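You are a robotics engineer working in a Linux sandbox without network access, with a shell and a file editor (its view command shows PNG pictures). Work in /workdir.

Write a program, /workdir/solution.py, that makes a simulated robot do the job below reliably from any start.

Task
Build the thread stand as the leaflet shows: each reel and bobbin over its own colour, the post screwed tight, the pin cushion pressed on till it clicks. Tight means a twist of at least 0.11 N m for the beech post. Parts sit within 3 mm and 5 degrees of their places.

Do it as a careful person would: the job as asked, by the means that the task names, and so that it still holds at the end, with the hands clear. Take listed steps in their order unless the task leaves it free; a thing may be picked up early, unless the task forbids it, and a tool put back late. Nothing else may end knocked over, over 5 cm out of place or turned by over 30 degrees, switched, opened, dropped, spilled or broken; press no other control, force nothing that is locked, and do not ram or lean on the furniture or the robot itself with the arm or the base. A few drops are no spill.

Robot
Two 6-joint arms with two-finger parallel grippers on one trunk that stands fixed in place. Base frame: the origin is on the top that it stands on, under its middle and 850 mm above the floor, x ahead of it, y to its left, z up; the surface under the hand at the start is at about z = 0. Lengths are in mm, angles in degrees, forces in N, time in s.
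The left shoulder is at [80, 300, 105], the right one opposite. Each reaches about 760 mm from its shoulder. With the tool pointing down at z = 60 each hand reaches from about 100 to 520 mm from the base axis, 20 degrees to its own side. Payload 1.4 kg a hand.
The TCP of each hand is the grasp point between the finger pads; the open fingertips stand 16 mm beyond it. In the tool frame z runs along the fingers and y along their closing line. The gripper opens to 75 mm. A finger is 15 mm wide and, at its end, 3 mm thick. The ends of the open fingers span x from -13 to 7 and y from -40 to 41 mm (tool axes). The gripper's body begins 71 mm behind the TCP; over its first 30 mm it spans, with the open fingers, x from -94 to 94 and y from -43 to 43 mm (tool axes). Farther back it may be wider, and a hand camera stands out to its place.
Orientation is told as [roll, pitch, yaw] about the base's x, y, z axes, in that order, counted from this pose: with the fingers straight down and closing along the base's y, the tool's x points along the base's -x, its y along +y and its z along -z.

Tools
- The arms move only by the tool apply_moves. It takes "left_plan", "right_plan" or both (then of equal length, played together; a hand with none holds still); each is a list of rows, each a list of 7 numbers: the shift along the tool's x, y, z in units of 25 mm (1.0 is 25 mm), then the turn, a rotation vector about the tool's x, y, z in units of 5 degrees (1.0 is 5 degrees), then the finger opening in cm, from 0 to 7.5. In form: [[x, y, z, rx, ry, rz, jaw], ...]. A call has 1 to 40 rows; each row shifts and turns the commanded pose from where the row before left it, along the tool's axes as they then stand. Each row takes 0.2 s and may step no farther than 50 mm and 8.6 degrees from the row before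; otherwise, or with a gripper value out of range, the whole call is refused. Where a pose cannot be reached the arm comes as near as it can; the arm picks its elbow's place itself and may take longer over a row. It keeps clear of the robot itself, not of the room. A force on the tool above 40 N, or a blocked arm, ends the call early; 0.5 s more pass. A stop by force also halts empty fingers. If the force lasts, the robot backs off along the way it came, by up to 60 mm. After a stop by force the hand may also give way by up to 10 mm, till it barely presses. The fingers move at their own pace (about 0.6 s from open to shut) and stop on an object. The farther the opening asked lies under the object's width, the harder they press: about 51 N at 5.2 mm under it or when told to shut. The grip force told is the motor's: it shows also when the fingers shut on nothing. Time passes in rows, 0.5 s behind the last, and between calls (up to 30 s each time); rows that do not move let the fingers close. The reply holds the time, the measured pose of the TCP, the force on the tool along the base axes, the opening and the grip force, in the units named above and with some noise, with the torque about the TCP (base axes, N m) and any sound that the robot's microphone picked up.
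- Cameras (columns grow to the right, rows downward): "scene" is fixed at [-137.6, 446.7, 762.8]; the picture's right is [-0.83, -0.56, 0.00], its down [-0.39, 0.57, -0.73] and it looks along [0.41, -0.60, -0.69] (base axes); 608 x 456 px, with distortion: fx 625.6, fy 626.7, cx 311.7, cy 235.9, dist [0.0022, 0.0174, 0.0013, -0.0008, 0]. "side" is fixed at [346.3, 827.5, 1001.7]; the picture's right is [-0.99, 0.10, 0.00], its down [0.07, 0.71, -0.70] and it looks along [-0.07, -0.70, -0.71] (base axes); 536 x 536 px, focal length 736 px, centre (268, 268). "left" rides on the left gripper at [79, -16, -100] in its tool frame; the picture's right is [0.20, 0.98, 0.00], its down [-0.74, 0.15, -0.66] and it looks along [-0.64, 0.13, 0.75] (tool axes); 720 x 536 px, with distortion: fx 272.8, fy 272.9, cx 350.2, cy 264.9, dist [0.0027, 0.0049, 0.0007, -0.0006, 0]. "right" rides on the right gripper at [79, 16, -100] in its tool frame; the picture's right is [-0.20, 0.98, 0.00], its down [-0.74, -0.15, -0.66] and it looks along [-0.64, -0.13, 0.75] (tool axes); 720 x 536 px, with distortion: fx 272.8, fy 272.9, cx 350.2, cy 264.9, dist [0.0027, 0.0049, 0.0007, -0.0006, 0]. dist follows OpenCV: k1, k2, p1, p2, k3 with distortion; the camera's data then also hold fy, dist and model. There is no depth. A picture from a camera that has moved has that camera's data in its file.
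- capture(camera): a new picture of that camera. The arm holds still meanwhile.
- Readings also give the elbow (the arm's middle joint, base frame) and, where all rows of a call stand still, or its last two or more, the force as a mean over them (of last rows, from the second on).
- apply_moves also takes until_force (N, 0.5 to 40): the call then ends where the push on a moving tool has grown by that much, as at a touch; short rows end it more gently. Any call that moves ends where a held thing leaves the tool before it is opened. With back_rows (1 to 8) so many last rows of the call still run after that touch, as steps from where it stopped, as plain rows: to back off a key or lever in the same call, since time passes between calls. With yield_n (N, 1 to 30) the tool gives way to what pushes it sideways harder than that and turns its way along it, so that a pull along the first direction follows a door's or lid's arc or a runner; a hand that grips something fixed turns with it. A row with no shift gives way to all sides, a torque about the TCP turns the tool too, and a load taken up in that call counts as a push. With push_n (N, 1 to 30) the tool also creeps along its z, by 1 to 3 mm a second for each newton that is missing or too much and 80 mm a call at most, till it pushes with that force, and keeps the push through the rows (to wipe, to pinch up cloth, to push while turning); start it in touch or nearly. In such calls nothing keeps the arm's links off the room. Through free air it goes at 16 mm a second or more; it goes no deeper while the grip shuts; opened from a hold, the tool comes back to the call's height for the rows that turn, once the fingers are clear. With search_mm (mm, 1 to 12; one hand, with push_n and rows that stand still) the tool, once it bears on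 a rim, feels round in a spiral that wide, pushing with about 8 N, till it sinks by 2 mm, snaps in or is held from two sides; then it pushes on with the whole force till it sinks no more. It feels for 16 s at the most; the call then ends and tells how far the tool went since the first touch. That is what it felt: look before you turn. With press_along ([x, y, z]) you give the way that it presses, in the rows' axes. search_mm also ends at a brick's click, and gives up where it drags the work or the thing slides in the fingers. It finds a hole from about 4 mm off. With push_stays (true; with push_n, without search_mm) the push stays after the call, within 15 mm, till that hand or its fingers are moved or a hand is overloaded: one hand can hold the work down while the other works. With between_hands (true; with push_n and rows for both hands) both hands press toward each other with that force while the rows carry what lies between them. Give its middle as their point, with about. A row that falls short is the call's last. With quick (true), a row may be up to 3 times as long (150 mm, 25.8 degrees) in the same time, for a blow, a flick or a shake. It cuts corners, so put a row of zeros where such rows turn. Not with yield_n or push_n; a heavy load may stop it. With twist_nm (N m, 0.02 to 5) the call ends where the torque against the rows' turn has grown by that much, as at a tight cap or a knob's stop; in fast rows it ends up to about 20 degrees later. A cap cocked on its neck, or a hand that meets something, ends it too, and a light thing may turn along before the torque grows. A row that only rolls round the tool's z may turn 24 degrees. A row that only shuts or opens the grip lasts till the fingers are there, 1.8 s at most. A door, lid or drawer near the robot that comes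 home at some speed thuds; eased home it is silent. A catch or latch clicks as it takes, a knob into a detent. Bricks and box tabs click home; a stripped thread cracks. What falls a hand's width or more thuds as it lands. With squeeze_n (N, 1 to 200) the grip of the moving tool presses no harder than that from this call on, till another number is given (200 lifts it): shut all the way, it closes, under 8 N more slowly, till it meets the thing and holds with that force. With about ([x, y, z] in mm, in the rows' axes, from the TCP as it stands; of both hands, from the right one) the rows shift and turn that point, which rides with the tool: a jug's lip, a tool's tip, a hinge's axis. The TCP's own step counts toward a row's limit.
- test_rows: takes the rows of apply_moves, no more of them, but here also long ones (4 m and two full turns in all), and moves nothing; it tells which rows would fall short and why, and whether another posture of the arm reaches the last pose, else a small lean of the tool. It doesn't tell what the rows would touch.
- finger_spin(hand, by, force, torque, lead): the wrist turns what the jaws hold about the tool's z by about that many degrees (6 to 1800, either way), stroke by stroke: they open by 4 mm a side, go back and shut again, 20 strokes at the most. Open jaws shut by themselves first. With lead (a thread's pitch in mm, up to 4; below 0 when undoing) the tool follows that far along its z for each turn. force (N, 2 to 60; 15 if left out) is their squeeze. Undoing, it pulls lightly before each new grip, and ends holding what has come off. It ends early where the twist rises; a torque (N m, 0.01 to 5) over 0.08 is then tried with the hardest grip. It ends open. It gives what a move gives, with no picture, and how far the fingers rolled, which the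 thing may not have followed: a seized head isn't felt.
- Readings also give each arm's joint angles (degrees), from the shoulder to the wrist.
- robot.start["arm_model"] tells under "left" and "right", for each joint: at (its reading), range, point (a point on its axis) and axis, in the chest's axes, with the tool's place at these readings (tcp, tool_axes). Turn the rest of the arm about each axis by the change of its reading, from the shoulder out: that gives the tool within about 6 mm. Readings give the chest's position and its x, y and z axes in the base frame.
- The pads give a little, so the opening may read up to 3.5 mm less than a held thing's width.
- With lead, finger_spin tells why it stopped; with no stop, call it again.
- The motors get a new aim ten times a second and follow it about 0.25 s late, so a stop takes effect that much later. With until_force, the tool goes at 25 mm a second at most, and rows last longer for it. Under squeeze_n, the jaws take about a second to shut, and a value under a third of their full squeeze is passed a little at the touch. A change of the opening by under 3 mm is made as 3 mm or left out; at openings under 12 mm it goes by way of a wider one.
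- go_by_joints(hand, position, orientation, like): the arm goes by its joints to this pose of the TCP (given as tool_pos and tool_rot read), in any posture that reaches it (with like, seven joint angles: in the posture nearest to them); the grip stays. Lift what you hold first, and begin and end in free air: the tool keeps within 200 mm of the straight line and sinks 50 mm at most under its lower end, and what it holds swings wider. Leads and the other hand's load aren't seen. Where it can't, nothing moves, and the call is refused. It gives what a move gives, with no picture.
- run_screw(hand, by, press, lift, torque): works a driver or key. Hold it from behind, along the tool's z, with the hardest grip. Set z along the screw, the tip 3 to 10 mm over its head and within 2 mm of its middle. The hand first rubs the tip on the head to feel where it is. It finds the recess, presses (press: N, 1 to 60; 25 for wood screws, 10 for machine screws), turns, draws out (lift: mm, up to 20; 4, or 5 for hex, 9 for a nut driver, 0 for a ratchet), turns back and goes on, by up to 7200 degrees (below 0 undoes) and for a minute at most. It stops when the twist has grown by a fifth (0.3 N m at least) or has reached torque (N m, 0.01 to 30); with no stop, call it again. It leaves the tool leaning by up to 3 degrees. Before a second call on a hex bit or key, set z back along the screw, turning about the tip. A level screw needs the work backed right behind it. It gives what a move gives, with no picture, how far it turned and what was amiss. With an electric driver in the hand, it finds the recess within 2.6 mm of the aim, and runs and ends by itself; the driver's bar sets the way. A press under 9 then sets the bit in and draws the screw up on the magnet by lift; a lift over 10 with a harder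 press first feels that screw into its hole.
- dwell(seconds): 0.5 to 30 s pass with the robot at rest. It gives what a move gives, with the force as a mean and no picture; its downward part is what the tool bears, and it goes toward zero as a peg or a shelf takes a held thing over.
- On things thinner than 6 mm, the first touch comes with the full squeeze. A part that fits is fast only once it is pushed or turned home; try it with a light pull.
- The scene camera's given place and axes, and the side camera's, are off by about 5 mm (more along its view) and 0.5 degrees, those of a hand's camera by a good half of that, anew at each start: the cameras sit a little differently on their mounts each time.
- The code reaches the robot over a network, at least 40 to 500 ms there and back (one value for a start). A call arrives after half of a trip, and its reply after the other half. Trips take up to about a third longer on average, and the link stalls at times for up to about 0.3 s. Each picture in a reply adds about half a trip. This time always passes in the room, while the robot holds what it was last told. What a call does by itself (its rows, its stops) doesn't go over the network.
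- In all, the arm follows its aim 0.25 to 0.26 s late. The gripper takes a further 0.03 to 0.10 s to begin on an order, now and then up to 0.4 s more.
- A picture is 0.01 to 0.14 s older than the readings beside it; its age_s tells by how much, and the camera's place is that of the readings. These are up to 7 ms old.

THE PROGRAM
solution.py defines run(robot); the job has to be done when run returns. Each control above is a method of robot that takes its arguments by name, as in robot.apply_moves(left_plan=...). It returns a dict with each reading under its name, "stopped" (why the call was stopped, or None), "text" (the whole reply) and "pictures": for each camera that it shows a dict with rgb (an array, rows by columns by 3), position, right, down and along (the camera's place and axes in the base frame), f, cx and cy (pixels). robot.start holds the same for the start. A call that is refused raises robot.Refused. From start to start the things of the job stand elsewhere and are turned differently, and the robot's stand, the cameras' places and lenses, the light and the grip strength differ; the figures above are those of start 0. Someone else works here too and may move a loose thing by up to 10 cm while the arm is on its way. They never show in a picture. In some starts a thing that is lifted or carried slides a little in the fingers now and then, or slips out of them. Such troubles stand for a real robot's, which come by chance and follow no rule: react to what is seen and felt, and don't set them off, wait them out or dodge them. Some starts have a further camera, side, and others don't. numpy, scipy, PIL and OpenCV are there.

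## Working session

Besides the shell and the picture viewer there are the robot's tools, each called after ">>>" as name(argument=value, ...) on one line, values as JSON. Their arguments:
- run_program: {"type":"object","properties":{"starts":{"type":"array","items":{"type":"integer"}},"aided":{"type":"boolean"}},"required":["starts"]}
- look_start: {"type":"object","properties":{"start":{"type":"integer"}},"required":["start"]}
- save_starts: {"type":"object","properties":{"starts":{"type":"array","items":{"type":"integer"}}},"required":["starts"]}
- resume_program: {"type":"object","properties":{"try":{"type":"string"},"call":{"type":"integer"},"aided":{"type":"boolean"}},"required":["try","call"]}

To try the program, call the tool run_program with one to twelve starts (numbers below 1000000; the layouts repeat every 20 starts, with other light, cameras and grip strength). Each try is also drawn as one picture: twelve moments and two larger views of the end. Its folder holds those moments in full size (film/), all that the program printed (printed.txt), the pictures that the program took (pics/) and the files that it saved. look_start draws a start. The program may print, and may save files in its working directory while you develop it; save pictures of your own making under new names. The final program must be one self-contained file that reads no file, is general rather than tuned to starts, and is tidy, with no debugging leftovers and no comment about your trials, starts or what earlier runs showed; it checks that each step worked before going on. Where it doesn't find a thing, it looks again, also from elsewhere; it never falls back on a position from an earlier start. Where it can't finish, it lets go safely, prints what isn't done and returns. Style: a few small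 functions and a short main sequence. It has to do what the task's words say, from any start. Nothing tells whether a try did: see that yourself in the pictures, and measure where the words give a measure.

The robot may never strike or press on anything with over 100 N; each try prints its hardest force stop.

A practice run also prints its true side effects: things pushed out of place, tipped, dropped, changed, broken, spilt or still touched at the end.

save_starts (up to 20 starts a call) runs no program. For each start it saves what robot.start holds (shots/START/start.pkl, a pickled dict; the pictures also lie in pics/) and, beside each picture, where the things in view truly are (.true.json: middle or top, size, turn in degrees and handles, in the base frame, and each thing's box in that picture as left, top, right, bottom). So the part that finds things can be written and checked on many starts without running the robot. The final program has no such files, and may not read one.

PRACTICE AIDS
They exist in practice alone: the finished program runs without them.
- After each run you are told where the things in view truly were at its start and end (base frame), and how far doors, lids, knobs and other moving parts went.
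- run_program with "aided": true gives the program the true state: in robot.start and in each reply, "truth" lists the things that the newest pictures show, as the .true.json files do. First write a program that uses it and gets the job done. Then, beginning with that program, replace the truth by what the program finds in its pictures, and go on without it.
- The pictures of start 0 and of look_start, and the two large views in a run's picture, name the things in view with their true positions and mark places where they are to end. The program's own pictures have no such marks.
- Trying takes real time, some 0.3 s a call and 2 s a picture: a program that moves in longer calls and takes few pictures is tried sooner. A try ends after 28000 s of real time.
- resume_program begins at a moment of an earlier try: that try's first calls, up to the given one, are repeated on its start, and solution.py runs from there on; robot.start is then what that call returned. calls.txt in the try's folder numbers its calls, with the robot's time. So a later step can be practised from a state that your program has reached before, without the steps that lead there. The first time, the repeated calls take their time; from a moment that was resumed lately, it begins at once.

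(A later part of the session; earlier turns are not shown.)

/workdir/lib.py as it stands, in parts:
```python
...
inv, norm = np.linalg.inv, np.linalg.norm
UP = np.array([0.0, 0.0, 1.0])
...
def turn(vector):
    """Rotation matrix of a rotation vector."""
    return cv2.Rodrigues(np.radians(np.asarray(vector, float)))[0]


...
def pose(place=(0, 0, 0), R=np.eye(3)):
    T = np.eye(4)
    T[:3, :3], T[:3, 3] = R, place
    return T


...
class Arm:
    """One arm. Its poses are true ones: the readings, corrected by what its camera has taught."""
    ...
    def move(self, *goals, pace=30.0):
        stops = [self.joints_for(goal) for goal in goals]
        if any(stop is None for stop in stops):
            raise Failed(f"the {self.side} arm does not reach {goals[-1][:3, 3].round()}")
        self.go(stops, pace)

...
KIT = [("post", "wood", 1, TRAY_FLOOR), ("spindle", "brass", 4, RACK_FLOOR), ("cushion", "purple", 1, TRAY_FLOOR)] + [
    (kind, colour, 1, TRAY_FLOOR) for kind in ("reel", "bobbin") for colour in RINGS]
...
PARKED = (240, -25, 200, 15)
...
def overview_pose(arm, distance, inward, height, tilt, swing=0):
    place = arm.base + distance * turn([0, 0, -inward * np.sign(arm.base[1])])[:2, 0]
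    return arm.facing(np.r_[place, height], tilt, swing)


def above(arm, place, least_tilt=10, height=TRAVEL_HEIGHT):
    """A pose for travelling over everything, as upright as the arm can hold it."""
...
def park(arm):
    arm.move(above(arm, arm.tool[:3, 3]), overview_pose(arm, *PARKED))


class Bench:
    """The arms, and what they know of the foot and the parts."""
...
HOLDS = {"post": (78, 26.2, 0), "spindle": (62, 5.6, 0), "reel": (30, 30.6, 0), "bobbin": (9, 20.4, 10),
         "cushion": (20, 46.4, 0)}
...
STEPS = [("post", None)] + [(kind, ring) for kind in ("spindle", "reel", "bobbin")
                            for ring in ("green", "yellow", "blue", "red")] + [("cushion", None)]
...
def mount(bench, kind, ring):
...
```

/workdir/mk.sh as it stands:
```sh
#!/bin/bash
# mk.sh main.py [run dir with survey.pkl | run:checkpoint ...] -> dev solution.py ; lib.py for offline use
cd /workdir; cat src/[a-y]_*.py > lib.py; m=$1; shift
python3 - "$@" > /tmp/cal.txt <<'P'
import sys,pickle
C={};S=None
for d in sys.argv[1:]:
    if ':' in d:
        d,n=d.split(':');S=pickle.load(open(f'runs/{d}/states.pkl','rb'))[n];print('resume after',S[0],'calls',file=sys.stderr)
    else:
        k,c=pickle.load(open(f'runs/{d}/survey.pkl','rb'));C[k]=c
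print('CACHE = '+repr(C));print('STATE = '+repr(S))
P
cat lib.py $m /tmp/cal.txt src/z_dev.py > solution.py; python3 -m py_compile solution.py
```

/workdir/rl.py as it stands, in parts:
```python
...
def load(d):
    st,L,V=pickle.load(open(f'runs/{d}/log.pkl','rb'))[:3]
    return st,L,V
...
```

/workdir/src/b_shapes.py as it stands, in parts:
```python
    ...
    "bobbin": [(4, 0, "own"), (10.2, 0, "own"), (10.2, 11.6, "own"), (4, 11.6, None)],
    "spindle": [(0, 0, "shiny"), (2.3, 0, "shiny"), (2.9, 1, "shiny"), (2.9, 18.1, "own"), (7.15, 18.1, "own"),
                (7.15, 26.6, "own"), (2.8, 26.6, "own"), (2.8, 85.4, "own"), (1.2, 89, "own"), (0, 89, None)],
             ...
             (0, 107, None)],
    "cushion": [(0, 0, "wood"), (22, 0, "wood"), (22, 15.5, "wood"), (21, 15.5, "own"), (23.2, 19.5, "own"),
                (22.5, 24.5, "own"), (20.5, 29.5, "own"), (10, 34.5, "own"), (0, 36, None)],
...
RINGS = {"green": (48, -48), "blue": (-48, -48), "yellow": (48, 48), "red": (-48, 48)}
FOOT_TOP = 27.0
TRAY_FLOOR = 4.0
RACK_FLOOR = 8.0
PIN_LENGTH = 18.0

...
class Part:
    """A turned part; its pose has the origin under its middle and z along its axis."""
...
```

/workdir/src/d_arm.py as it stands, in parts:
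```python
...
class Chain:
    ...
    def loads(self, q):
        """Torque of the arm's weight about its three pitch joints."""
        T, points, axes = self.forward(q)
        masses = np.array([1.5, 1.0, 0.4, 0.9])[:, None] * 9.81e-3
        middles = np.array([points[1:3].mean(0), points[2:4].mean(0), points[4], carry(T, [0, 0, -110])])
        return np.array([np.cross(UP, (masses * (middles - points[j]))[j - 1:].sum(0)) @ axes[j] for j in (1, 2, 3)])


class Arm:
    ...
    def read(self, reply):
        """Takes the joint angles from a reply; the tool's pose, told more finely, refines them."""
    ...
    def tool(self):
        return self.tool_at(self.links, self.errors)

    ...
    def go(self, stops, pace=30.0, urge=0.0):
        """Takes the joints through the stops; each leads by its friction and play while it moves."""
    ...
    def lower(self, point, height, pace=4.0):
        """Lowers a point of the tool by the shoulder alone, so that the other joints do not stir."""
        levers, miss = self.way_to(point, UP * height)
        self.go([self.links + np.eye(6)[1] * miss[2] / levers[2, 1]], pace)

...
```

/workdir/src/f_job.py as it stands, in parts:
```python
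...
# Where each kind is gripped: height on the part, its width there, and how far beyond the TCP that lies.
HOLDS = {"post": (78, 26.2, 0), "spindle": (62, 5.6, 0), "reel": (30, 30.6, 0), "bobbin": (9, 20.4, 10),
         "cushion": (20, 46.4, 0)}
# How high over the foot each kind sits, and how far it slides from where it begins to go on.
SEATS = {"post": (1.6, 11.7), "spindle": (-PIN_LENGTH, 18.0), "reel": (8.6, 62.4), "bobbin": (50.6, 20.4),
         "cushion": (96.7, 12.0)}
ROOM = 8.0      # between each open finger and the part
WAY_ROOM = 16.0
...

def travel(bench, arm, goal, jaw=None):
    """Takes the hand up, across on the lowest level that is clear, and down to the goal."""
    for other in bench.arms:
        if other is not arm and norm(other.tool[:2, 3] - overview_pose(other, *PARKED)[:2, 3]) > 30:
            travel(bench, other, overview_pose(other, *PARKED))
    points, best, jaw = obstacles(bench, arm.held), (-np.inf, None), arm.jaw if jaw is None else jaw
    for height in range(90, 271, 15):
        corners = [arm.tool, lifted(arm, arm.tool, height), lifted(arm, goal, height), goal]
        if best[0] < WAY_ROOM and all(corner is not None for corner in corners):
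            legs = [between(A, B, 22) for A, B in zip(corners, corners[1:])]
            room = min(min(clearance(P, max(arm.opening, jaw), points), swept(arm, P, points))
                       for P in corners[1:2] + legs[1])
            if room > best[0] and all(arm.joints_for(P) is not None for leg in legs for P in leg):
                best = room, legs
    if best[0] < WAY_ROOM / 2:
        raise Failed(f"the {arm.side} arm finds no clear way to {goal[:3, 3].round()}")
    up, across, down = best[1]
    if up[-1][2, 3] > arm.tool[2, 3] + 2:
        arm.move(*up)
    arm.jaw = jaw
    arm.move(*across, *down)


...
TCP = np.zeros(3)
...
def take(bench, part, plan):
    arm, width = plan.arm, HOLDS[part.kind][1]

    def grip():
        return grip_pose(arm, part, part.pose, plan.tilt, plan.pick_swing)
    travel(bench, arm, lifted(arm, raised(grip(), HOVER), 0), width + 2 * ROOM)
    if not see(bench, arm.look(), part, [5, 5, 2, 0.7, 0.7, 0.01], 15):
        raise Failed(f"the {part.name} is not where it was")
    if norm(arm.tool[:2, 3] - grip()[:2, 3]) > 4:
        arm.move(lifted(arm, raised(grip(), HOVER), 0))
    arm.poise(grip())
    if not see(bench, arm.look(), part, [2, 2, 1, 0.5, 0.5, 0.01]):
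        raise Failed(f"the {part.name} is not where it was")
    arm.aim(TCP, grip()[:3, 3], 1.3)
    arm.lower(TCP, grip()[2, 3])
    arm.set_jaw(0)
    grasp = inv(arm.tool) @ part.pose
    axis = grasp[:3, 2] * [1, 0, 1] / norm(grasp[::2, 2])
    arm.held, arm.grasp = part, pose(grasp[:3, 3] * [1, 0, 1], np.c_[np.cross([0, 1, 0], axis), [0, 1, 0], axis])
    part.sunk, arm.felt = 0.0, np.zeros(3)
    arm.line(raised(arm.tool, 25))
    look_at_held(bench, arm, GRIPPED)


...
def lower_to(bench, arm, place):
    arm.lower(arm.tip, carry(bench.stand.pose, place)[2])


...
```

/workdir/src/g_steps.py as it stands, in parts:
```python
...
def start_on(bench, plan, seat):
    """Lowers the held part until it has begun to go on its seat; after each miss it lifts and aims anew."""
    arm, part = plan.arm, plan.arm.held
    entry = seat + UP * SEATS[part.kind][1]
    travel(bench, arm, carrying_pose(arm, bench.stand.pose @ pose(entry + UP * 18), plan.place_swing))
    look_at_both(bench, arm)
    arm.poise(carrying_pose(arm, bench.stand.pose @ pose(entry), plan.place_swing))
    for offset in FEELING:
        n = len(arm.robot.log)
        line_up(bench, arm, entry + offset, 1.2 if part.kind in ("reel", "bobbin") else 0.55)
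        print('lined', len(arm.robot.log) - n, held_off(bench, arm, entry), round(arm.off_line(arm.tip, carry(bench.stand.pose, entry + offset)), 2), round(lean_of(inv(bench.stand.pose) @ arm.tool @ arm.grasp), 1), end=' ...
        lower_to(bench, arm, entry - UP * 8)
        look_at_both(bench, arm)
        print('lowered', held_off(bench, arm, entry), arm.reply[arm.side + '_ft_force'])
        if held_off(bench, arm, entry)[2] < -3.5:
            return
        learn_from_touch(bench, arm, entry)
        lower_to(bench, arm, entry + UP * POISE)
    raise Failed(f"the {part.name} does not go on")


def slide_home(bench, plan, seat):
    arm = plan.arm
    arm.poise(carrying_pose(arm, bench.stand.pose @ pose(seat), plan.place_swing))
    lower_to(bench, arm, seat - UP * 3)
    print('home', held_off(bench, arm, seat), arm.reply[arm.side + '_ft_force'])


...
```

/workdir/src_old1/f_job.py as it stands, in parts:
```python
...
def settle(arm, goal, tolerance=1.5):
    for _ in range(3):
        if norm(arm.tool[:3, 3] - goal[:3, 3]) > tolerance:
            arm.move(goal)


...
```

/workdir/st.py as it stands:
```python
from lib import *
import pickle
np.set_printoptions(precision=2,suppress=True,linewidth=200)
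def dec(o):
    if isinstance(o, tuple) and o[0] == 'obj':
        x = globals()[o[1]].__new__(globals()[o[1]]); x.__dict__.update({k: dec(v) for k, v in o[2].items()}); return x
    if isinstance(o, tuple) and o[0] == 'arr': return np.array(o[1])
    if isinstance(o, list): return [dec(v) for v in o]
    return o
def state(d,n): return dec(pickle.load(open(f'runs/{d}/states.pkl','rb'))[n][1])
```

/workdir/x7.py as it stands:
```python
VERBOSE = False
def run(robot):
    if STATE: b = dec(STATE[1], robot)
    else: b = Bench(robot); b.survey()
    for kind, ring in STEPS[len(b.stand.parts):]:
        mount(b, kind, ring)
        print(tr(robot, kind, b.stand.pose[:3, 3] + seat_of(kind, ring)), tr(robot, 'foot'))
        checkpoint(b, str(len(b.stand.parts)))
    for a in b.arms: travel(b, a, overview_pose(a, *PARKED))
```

View /workdir/v/m1.png

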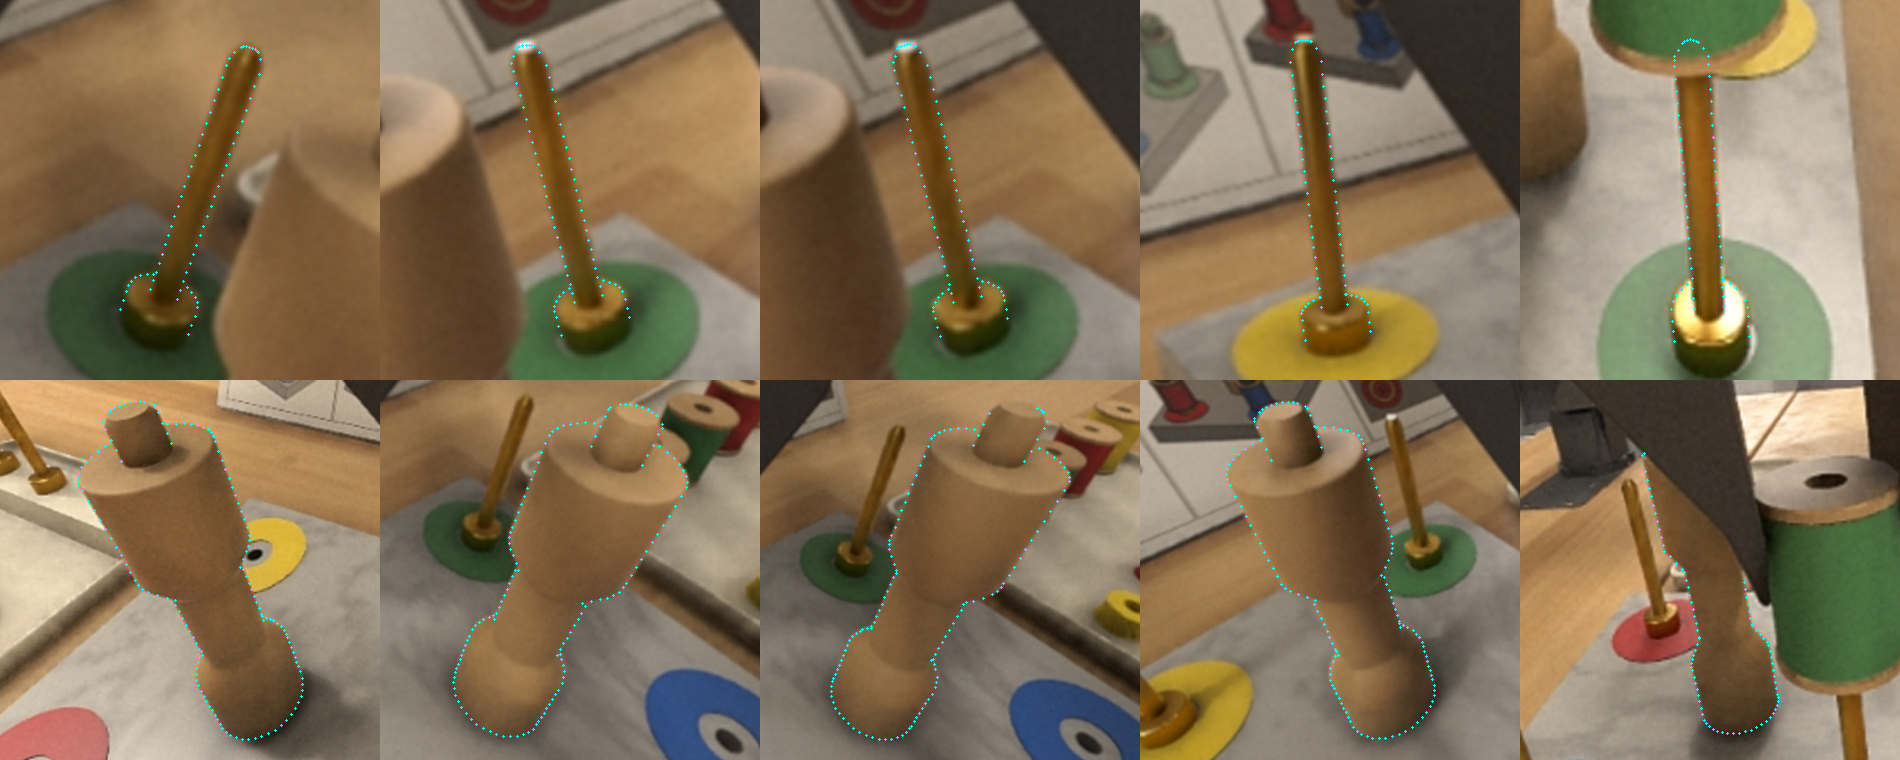

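```bash
cd /workdir && python3 - <<'E'
from st import *
st,L,V,SE,S=pickle.load(open('runs/020_start17/log.pkl','rb'));b=state('020_start17','9')
ch={a.side:a.chain for a in b.arms}
for i,h,m0,c0,c1,m1,T,n in S:
    d=c1-c0
    if abs(d[1])>1 and np.abs(np.delete(d,1)).max()<0.45:
        print(i,h[0],n,'r',round(norm(T[:2,3]-ch[h].points[0,:2])),'load',ch[h].loads(m1)[0].round(1),'push',(c1-m0)[1].round(2),'lag',(c1-m1)[1].round(2),'dq',m1-m0,L[i][2][h+'_ft_force'])
E
```

```text
7 r 2 r 485 load 10.3 push 1.66 lag 1.05 dq [ 0.05  0.61  0.04  0.01  0.04 -0.  ] [-2.2, -3.6, -1.0]
31 r 4 r 345 load 6.3 push 3.12 lag 0.95 dq [ 0.03  2.17  0.04  0.04 -0.02  0.  ] [-0.6, -0.4, 0.8]
47 l 3 r 324 load 6.0 push 2.43 lag 0.79 dq [ 0.1   1.64 -0.03  0.1   0.01  0.06] [-1.2, 0.6, 1.2]
65 l 3 r 417 load 8.6 push 2.46 lag 2.23 dq [-0.05  0.24  0.06 -0.03 -0.1  -0.07] [-3.3, 2.3, 1.6]
67 l 3 r 417 load 8.5 push -2.61 lag -1.52 dq [ 0.02 -1.08 -0.1   0.04  0.07  0.02] [1.9, -2.3, -0.1]
79 l 4 r 416 load 8.6 push 2.96 lag 1.4 dq [ 0.03  1.56 -0.    0.   -0.01  0.  ] [0.6, -0.7, 0.2]
94 l 2 r 306 load 5.4 push 1.94 lag 1.01 dq [ 0.    0.93  0.01 -0.03  0.02 -0.  ] [-0.7, 1.8, 0.6]
113 l 4 r 441 load 9.5 push 2.61 lag 1.2 dq [ 0.01  1.41  0.14 -0.    0.04  0.  ] [-0.9, 2.2, 0.0]
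129 l 2 r 292 load 3.9 push 2.0 lag 1.07 dq [-0.02  0.92  0.03 -0.03 -0.04 -0.02] [-1.4, 0.2, 0.4]
138 l 1 r 358 load 5.8 push -0.15 lag -0.2 dq [-0.08  0.05  0.01 -0.79 -0.02  0.02] [0.1, -1.0, -0.1]
147 l 4 r 357 load 6.0 push 3.01 lag 0.68 dq [-0.02  2.33  0.04  0.02 -0.04 -0.04] [-1.9, 0.8, -0.7]
164 r 3 r 272 load 4.5 push 2.42 lag 0.79 dq [ 0.04  1.62  0.04 -0.03 -0.02  0.02] [-1.3, -0.1, 1.5]
177 r 4 r 345 load 6.5 push 3.21 lag 1.86 dq [ 0.02  1.35  0.05 -0.05 -0.03 -0.03] [-1.3, -1.5, 4.1]
179 r 3 r 344 load 6.3 push -2.65 lag -1.12 dq [-0.08 -1.53 -0.1  -0.   -0.04  0.01] [3.4, 1.7, -0.1]
185 r 5 r 347 load 6.6 push 3.66 lag 0.69 dq [ 0.05  2.97  0.11 -0.08 -0.06  0.  ] [-1.0, -0.5, -1.0]
189 r 3 r 348 load 6.6 push 2.36 lag 1.22 dq [-0.    1.14 -0.21 -0.55 -0.68  0.13] [0.5, -0.3, 4.7]
202 r 3 r 271 load 4.6 push 2.62 lag 0.72 dq [-0.01  1.9  -0.01 -0.02 -0.05 -0.03] [-1.1, 0.5, 0.3]
212 r 1 r 412 load 8.6 push -0.15 lag -0.23 dq [-0.03  0.08  0.18 -0.55 -0.06 -0.05] [0.4, 1.6, 0.9]
218 r 4 r 412 load 8.8 push 2.89 lag 1.64 dq [ 0.03  1.25  0.11 -0.03 -0.02 -0.09] [0.6, 0.5, 1.2]
220 r 3 r 411 load 8.7 push -2.66 lag -1.41 dq [-0.09 -1.25 -0.11  0.04  0.01  0.05] [1.9, 2.3, -0.1]
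225 r 4 r 412 load 8.8 push 3.06 lag 1.44 dq [ 0.02  1.62  0.13 -0.03 -0.02  0.03] [-1.0, -0.9, 0.0]
241 r 3 r 287 load 4.5 push 2.47 lag 0.7 dq [-0.13  1.78 -0.01 -0.   -0.08  0.  ] [-0.4, -0.8, -0.4]
253 r 5 r 277 load 3.8 push 3.93 lag 0.82 dq [ 0.15  3.11  0.    0.06 -0.05 -0.  ] [-0.5, 0.2, 0.4]
269 r 3 r 268 load 4.3 push 2.51 lag 0.76 dq [-0.05  1.75  0.06 -0.05 -0.01  0.01] [-0.5, -0.7, 0.4]
281 r 4 r 352 load 6.7 push 3.3 lag 1.02 dq [-0.04  2.28  0.07  0.02  0.01  0.01] [0.0, -0.4, -0.1]
```

```bash
cd /workdir && python3 - <<'E'
s=open('src/b_shapes.py').read()
old=s[s.index('    "spindle": [(0, 0'):s.index('    "cushion": [(0, 0')]
new='''    "spindle": [(0, 0, "shiny"), (2.1, 0, "shiny"), (2.9, 1.8, "shiny"), (2.9, 19, "own"), (7.17, 19, "own"),
                (7.17, 27.2, "own"), (2.8, 27.2, "own"), (2.8, 86.3, "own"), (1.4, 89.7, "own"), (0, 89.7, None)],
    "post": [(0, 0, "own"), (13.3, 0, "own"), (13.3, 21.8, "own"), (8.85, 31, "own"), (8.85, 58.2, "own"),
             (13.3, 66.7, "own"), (13.3, 96.2, "own"), (4.9, 96.2, "own"), (4.9, 106.7, "own"), (3.9, 107.7, "own"),
             (0, 107.7, None)],
'''
s=s.replace(old,new).replace("FOOT_TOP = 27.0","FOOT_TOP = 28.0").replace("PIN_LENGTH = 18.0","PIN_LENGTH = 19.0")
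open('src/b_shapes.py','w').write(s)
s=open('src/f_job.py').read()
old=s[s.index('SEATS = {'):s.index('ROOM = 8.0')]
new='''SEATS = {"post": (1.0, 12.3), "spindle": (-PIN_LENGTH, PIN_LENGTH), "reel": (8.0, 62.7), "bobbin": (50.0, 20.7),
         "cushion": (97.2, 11.5)}
'''
s=s.replace(old,new).replace('"post": (78, 26.2, 0), "spindle": (62, 5.6, 0)','"post": (78, 26.6, 0), "spindle": (63, 5.6, 0)')
s=s.replace('''    arm.lower(TCP, grip()[2, 3])
''','''    for _ in range(3):
        if arm.tool[2, 3] > grip()[2, 3] + 2.5:
            arm.lower(TCP, grip()[2, 3])
''')
open('src/f_job.py','w').write(s)
s=open('src/d_arm.py').read()
s=s.replace("miss[2] / levers[2, 1]], pace)","miss[2] / levers[2, 1]], pace, urge=0.15)")
open('src/d_arm.py','w').write(s)
s=open('src/g_steps.py').read()
s=s.replace("lower_to(bench, arm, entry - UP * 8)","lower_to(bench, arm, entry - UP * 11)").replace("seat - UP * 3)","seat - UP * 4)")
open('src/g_steps.py','w').write(s)
E
./mk.sh x7.py 020_start17:9
```

```text
resume after 289 calls
```

>>> resume_program(try="020_start17", call=360, aided=true)

```text
start 17: the program ran to its end; ended at 712 s after 0 calls; force stops 0; side effects: none; picture: runs/022_start17/film.png
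truly, at the start (base frame, mm): stone stand foot middle [300.0, -50.0, 21.0], turned -90.0 degrees; brass spindle middle [345.0, 232.0, 53.0], turned -90.0 degrees; red cotton reel middle [335.0, -300.0, 25.0], turned -90.0 degrees; red machine bobbin middle [265.0, -250.0, 10.0], turned -90.0 degrees; brass spindle middle [345.0, 187.0, 53.0], turned -90.0 degrees; blue cotton reel middle [335.0, -198.0, 25.0], turned -90.0 degrees; blue machine bobbin middle [265.0, -352.0, 10.0], turned -90.0 degrees; brass spindle middle [345.0, 143.0, 53.0], turned -90.0 degrees; yellow cotton reel middle [335.0, -352.0, 25.0], turned -90.0 degrees; yellow machine bobbin middle [265.0, -199.0, 10.0], turned -90.0 degrees; brass spindle middle [345.0, 97.0, 53.0], turned -90.0 degrees; green cotton reel middle [335.0, -249.0, 25.0], turned -90.0 degrees; green machine bobbin middle [265.0, -301.0, 10.0], turned -90.0 degrees; beech post middle [268.0, 210.0, 58.0], turned -90.0 degrees; purple pin cushion middle [268.0, 125.0, 22.0], turned -90.0 degrees; reel tray middle [300.0, -275.0, 6.0], turned -90.0 degrees
truly, at the end (base frame, mm): stone stand foot middle [300.0, -50.0, 21.0], turned -90.0 degrees; brass spindle middle [251.0, -2.0, 54.0], turned -135.0 degrees; red cotton reel middle [251.0, -2.0, 63.0], turned -37.0 degrees; red machine bobbin middle [265.0, -250.0, 10.0], turned -90.0 degrees; brass spindle middle [252.0, -51.0, 36.0], turned -176.0 degrees; blue cotton reel middle [189.0, -167.0, 14.0], turned -12.0 degrees; blue machine bobbin middle [265.0, -352.0, 10.0], turned -90.0 degrees; brass spindle middle [348.0, -2.0, 54.0], turned -103.0 degrees; yellow cotton reel middle [354.0, 43.0, 14.0], turned -90.0 degrees; yellow machine bobbin middle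 [265.0, -199.0, 10.0], turned -90.0 degrees; brass spindle middle [347.0, -98.0, 54.0], turned -94.0 degrees; green cotton reel middle [347.0, -99.0, 57.0], turned 85.0 degrees; green machine bobbin middle [265.0, -301.0, 10.0], turned -90.0 degrees; beech post middle [300.0, -50.0, 83.0], turned -141.0 degrees; purple pin cushion middle [268.0, 125.0, 22.0], turned -90.0 degrees; spindle tray middle [300.0, 165.0, 13.0], turned -90.0 degrees
Traceback (most recent call last):
  File "solution.py", line 1261, in run
    _run(tap)
    ~~~~^^^^^
  File "solution.py", line 1198, in run
    mount(b, kind, ring)
    ~~~~~^^^^^^^^^^^^^^^
  File "solution.py", line 1180, in mount
    print(kind, ring, plan.arm.side, plan[1:])
                      ^^^^^^^^
AttributeError: 'NoneType' object has no attribute 'arm'
```

```bash
cd /workdir && ls shots/4 shots/4/pics; python3 - <<'E'
import json,glob
for n in (4,):
    for f in sorted(glob.glob(f'shots/{n}/pics/*.true.json'))[:1]:
        d=json.load(open(f));print(type(d));print(d[:2] if isinstance(d,list) else d)
E
```

```text
shots/4:
pics
start.pkl

shots/4/pics:
000_left.json
000_left.png
000_left.true.json
000_right.json
000_right.png
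000_right.true.json
000_scene.json
000_scene.png
000_scene.true.json
000_side.json
000_side.png
000_side.true.json
<class 'dict'>
{'time_s': 0.0, 'things': [{'name': 'stone stand foot', 'centre': [310.0, -146.0, 21.0], 'size': [156.0, 156.0, 41.0], 'yaw': -88.0, 'tilt': 0, 'foot_top_z': [0.0, 41.0]}, {'name': 'brass spindle', 'centre': [337.0, 138.0, 53.0], 'size': [15.0, 15.0, 89.0], 'yaw': -88.0, 'tilt': 0, 'foot_top_z': [8.0, 97.0], 'box': [-31, -20, 95, 27]}, {'name': 'red cotton reel', 'centre': [335.0, -400.0, 25.0], 'size': [31.0, 31.0, 42.0], 'yaw': -90.0, 'tilt': 0, 'foot_top_z': [4.0, 46.0]}, {'name': 'red machine bobbin', 'centre': [265.0, -350.0, 10.0], 'size': [21.0, 21.0, 12.0], 'yaw': -90.0, 'tilt': 0, 'foot_top_z': [4.0, 16.0]}, {'name': 'brass spindle', 'centre': [338.0, 93.0, 53.0], 'size': [15.0, 15.0, 89.0], 'yaw': -88.0, 'tilt': 0, 'foot_top_z': [8.0, 97.0]}, {'name': 'blue cotton reel', 'centre': [335.0, -298.0, 25.0], 'size': [31.0, 31.0, 42.0], 'yaw': -90.0, 'tilt': 0, 'foot_top_z': [4.0, 46.0]}, {'name': 'blue machine bobbin', 'centre': [265.0, -452.0, 10.0], 'size': [21.0, 21.0, 12.0], 'yaw': -90.0, 'tilt': 0, 'foot_top_z': [4.0, 16.0]}, {'name': 'brass spindle', 'centre': [340.0, 48.0, 53.0], 'size': [15.0, 15.0, 89.0], 'yaw': -88.0, 'tilt': 0, 'foot_top_z': [8.0, 97.0]}, {'name': 'yellow cotton reel', 'centre': [335.0, -452.0, 25.0], 'size': [31.0, 31.0, 42.0], 'yaw': -90.0, 'tilt': 0, 'foot_top_z': [4.0, 46.0]}, {'name': 'yellow machine bobbin', 'centre': [265.0, -299.0, 10.0], 'size': [21.0, 21.0, 12.0], 'yaw': -90.0, 'tilt': 0, 'foot_top_z': [4.0, 16.0]}, {'name': 'brass spindle', 'centre': [341.0, 3.0, 53.0], 'size': [15.0, 15.0, 89.0], 'yaw': -88.0, 'tilt': 0, 'foot_top_z': [8.0, 97.0]}, {'name': 'green cotton reel', 'centre': [335.0, -349.0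, 25.0], 'size': [31.0, 31.0, 42.0], 'yaw': -90.0, 'tilt': 0, 'foot_top_z': [4.0, 46.0]}, {'name': 'green machine bobbin', 'centre': [265.0, -401.0, 10.0], 'size': [21.0, 21.0, 12.0], 'yaw': -90.0, 'tilt': 0, 'foot_top_z': [4.0, 16.0]}, {'name': 'beech post', 'centre': [261.0, 114.0, 58.0], 'size': [27.0, 27.0, 107.0], 'yaw': -88.0, 'tilt': 0, 'foot_top_z': [4.0, 111.0]}, {'name': 'purple pin cushion', 'centre': [263.0, 29.0, 22.0], 'size': [47.0, 47.0, 36.0], 'yaw': -88.0, 'tilt': 0, 'foot_top_z': [4.0, 40.0]}, {'name': 'spindle tray', 'centre': [294.0, 70.0, 13.0], 'size': [190.0, 160.0, 26.0], 'yaw': -88.0, 'tilt': 0, 'foot_top_z': [0.0, 26.0], 'box': [-31, -20, 171, 91]}]}
```

```bash
cd /workdir && python3 - <<'E'
s=open('src/b_shapes.py').read()
old=s[s.index('    "spindle": [(0, 0'):s.index('    "cushion": [(0, 0')]
new='''    "spindle": [(0, 0, "shiny"), (2.3, 0, "shiny"), (2.9, 1, "shiny"), (2.9, 18, "own"), (7.17, 18, "own"),
                (7.17, 26.6, "own"), (2.8, 26.6, "own"), (2.8, 85.8, "own"), (1.4, 89, "own"), (0, 89, None)],
    "post": [(0, 0, "own"), (13.3, 0, "own"), (13.3, 21.6, "own"), (8.85, 30.7, "own"), (8.85, 58, "own"),
             (13.3, 66.4, "own"), (13.3, 95.9, "own"), (4.9, 95.9, "own"), (4.9, 106.3, "own"), (3.9, 107.3, "own"),
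             (0, 107.3, None)],
'''
s=s.replace(old,new).replace("FOOT_TOP = 28.0","FOOT_TOP = 27.6     # the level of the coloured rings").replace("PIN_LENGTH = 19.0","PIN_LENGTH = 18.0")
open('src/b_shapes.py','w').write(s)
s=open('src/f_job.py').read()
old=s[s.index('SEATS = {'):s.index('ROOM = 8.0')]
new='''SEATS = {"post": (1.3, 12.1), "spindle": (-18.6, PIN_LENGTH), "reel": (8.0, 62.4), "bobbin": (50.0, 20.4),
         "cushion": (97.2, 11.4)}
'''
s=s.replace(old,new).replace('"spindle": (63, 5.6, 0)','"spindle": (62, 5.6, 0)')
open('src/f_job.py','w').write(s)
E
./mk.sh x7.py; cat > offplan.py <<'E'
# kinematic dry run of the plans on all layouts
import lib,json,glob,pickle,sys,time
from lib import *
np.set_printoptions(precision=1,suppress=True,linewidth=200)
class Rb: pass
def truths(n):
    T={}
    for f in glob.glob(f'shots/{n}/pics/*.true.json'):
        for t in json.load(open(f))['things']: T[t['name'],tuple(t['centre'])]=t
    return list(T.values())
def send(self,commands,rest=1,**k):
    for q in commands:
        self.command=q
        if np.any(q<self.chain.limits[:,0]) or np.any(q>self.chain.limits[:,1]): print('   LIMIT',q)
    self.motors=self.links;self.opening=self.jaw if self.held is None else HOLDS[self.held.kind][1]
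def relax(self): self.command=self.motors
def set_jaw(self,o): self.jaw=self.opening=o
Arm.send,Arm.relax,Arm.set_jaw=send,relax,set_jaw
Arm.look=lambda s:None;Arm.spin=lambda s,*a:(0,True);Arm.press=lambda s,*a:True
lib.see=lambda *a,**k:True;lib.checkpoint=lambda *a:None;lib.text=lambda o:''
def look_at_held(bench,arm,*a): arm.held.pose=arm.tool@arm.grasp;arm.opening=HOLDS[arm.held.kind][1]
lib.look_at_held=look_at_held
def bench_of(n,seed=0):
    rb=Rb();rb.start=pickle.load(open(f'shots/{n}/start.pkl','rb'));rb.log=[(0,0,0)]*3;b=Bench(rb);rng=np.random.default_rng(n+100*seed)
    for a in b.arms: a.errors[:6]=rng.normal(0,2,6)
    for t in truths(n):
        nm=t['name'];x,y,_=t['centre']
        if 'foot' in nm: b.stand.pose=pose([x,y,FOOT_TOP],turn([0,0,t['yaw']+90]))
        for kind,colour,_,floor in KIT:
            if kind in nm and 'tray' not in nm and (kind not in('reel','bobbin') or colour in nm): b.parts.append(Part(kind,colour,pose([x,y,floor])))
    for a in b.arms: a.move(above(a,a.tool[:3,3],height=175));park(a)
    return b
if __name__=='__main__':
    P=[]
    lib.print=lambda *a,**k:P.append(a)
    for n in map(int,sys.argv[1:]):
        b=bench_of(n);t=time.time();out=[]
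        if len(b.parts)!=14: print(n,'only',len(b.parts))
        for kind,ring in STEPS:
            P.clear()
            try: mount(b,kind,ring);p=[p for p in P if p[0]==kind][0];out.append(f'{p[2][0]}{p[3][0]}/{p[3][1]}/{p[3][2]}')
            except Exception as e: out.append(f'{kind} {ring} FAIL {e}');break
        print(n,b.stand.pose[:2,3],*out,round(time.time()-t))
E
python3 offplan.py 0 1 2 3 4 5 6 7 8 > /tmp/a.txt & python3 offplan.py 9 10 11 12 13 14 15 16 > /tmp/b.txt; wait; cat /tmp/a.txt /tmp/b.txt
```

```text
0 [298. -52.] post None FAIL maximum recursion depth exceeded 1
1 [304. -59.] post None FAIL maximum recursion depth exceeded 1
2 [304. -64.] post None FAIL maximum recursion depth exceeded 1
3 [299. -69.] post None FAIL maximum recursion depth exceeded 0
4 [ 310. -146.] post None FAIL maximum recursion depth exceeded 1
5 [300. -73.] post None FAIL maximum recursion depth exceeded 1
6 [302. -69.] post None FAIL maximum recursion depth exceeded 1
7 [307. -63.] post None FAIL maximum recursion depth exceeded 1
8 [297. -51.] post None FAIL maximum recursion depth exceeded 1
9 [309. -51.] post None FAIL maximum recursion depth exceeded 1
10 [ 303. -118.] post None FAIL maximum recursion depth exceeded 1
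11 [308. -70.] post None FAIL maximum recursion depth exceeded 1
12 [292. -50.] post None FAIL maximum recursion depth exceeded 1
13 [296. -64.] post None FAIL maximum recursion depth exceeded 1
14 [311. -71.] post None FAIL maximum recursion depth exceeded 1
15 [294. -60.] post None FAIL maximum recursion depth exceeded 0
16 [300. -50.] post None FAIL maximum recursion depth exceeded 1
```

```bash
cd /workdir && sed -i 's/^Arm.send,Arm.relax,Arm.set_jaw=send,relax,set_jaw/Arm.send,Arm.relax,Arm.set_jaw=send,relax,set_jaw\nlib.start_on_=lib.start_on/' offplan.py && python3 - <<'E' 2>&1 | tail -12
from offplan import *
b=bench_of(0)
mount(b,'post',None)
E
```

```text
                                               ~~~~~~~~~~~~~~~~^^^
  File "/workdir/lib.py", line 572, in loads
    return np.array([np.cross(UP, (masses * (middles - points[j]))[j - 1:].sum(0)) @ axes[j] for j in (1, 2, 3)])
                     ~~~~~~~~^^^^^^^^^^^^^^^^^^^^^^^^^^^^^^^^^^^^^^^^^^^^^^^^^^^^^
    a = moveaxis(a, axisa, -1)
    source = normalize_axis_tuple(source, a.ndim, 'source')
    axis = tuple(normalize_axis_index(ax, ndim, argname) for ax in axis)
                ^^^^^^^^^^^^^^^^^^^^^^^^^^^^^^^^^^^^^^^^^^^^^^^^^^^^^^^^
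RecursionError: maximum recursion depth exceeded
```

```bash
cd /workdir && python3 - <<'E'
s=open('src/f_job.py').read()
old=s[s.index("def travel(bench"):s.index("    points, best, jaw = obstacles")]
new='''def travel(bench, arm, goal, jaw=None):
    """Parks the other arm, then takes this one to the goal."""
    for other in bench.arms:
        if other is not arm and norm(other.tool[:2, 3] - overview_pose(other, *PARKED)[:2, 3]) > 30:
            cross(bench, other, overview_pose(other, *PARKED))
    cross(bench, arm, goal, jaw)


def cross(bench, arm, goal, jaw=None):
    """Takes the hand up, across on the lowest level that is clear, and down to the goal."""
'''
s=s.replace(old,new)
open('src/f_job.py','w').write(s)
s=open('offplan.py').read()
s=s.replace("Arm.send,Arm.relax","def go(self,stops,*a,**k): self.links=stops[-1];send(self,stops)\nArm.go=go\nArm.send,Arm.relax")
open('offplan.py','w').write(s)
E
./mk.sh x7.py; python3 offplan.py 0 1 2 3 4 5 6 7 8 > /tmp/a.txt & python3 offplan.py 9 10 11 12 13 14 15 16 > /tmp/b.txt; wait; cat /tmp/a.txt /tmp/b.txt
```

```text
0 [298. -52.] r0/0/0 r17/-12/0 l12/0/0 l12/0/12 l22/0/0 r28/60/72 r12/-36/-48 r28/0/0 r28/0/-72 r12/0/0 r12/0/0 bobbin blue FAIL the right arm finds no clear way to [ 250. -103.  135.] 15
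1 [304. -59.] post None FAIL the right arm does not reach [304. -59. 137.] 2
2 [304. -64.] post None FAIL the right arm does not reach [304. -64. 137.] 2
3 [299. -69.] post None FAIL the left arm does not reach [299. -69. 127.] 1
4 [ 310. -146.] r0/0/0 r12/-12/12 l17/0/0 r22/-12/0 r28/0/0 r28/-60/84 r35/-36/-84 r28/0/0 r28/0/-60 r12/0/0 r12/0/0 r12/0/0 r12/0/0 r12/0/0 18
5 [300. -73.] r0/0/0 r17/-12/0 l12/0/0 l12/0/12 l22/0/0 r28/60/84 r12/-36/-36 r28/0/0 r35/0/-24 bobbin green FAIL the right arm finds no clear way to [ 263. -301.   75.] 14
6 [302. -69.] r0/0/0 r17/-12/0 l12/0/0 l12/0/12 l12/0/-36 r28/60/84 r12/-36/-36 r28/0/0 r35/0/-48 r12/0/0 r12/0/0 r12/0/0 r12/0/0 r12/0/0 20
7 [307. -63.] r0/0/-48 r17/-12/0 l12/0/0 l12/0/12 l22/0/0 r28/60/72 r12/-36/-36 r28/0/0 r35/0/-24 r12/0/0 r12/0/0 r12/0/0 r12/0/0 r12/-12/0 18
8 [297. -51.] r0/0/-24 r17/-12/0 l12/0/0 l12/0/12 l12/0/-36 r28/60/84 r12/-36/-36 r28/0/0 r35/0/-24 bobbin green FAIL the right arm finds no clear way to [ 263. -301.   75.] 13
9 [309. -51.] r0/0/0 r17/-12/0 l12/0/0 l12/0/12 l22/0/0 r28/60/72 r12/-36/-36 r28/0/0 r35/0/-24 r12/0/0 r12/0/0 r12/0/0 r12/0/0 r12/-12/0 17
10 [ 303. -118.] r0/0/0 r12/-12/0 l17/-12/0 r28/0/0 spindle red FAIL the right arm finds no clear way to [ 278. -401.  200.] 6
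11 [308. -70.] r0/0/0 r17/-12/0 l12/0/0 l12/0/12 l22/0/0 r28/60/84 r12/-36/-36 r28/0/0 r35/0/-24 r12/0/0 r12/-12/0 r12/0/0 r12/0/0 r12/0/0 19
12 [292. -50.] r0/0/0 r17/-12/0 l12/0/0 l12/0/12 l22/0/0 r28/60/72 r12/-36/48 r28/0/0 r35/0/-24 bobbin green FAIL the right arm finds no clear way to [ 263. -301.   75.] 14
13 [296. -64.] r0/0/0 r17/-12/0 l12/0/0 l12/0/0 l22/0/0 r28/60/72 r12/-36/36 r28/0/0 r35/0/-24 bobbin green FAIL the right arm finds no clear way to [ 263. -301.   75.] 14
14 [311. -71.] post None FAIL 'NoneType' object has no attribute 'arm' 1
15 [294. -60.] post None FAIL the left arm does not reach [294. -60. 127.] 1
16 [300. -50.] r0/0/0 r17/-12/0 l12/0/0 l12/0/0 l22/0/0 r28/60/72 r12/-36/48 r28/0/0 r35/0/-24 r12/0/0 r12/0/0 bobbin blue FAIL the right arm finds no clear way to [251. -99. 135.] 16
```

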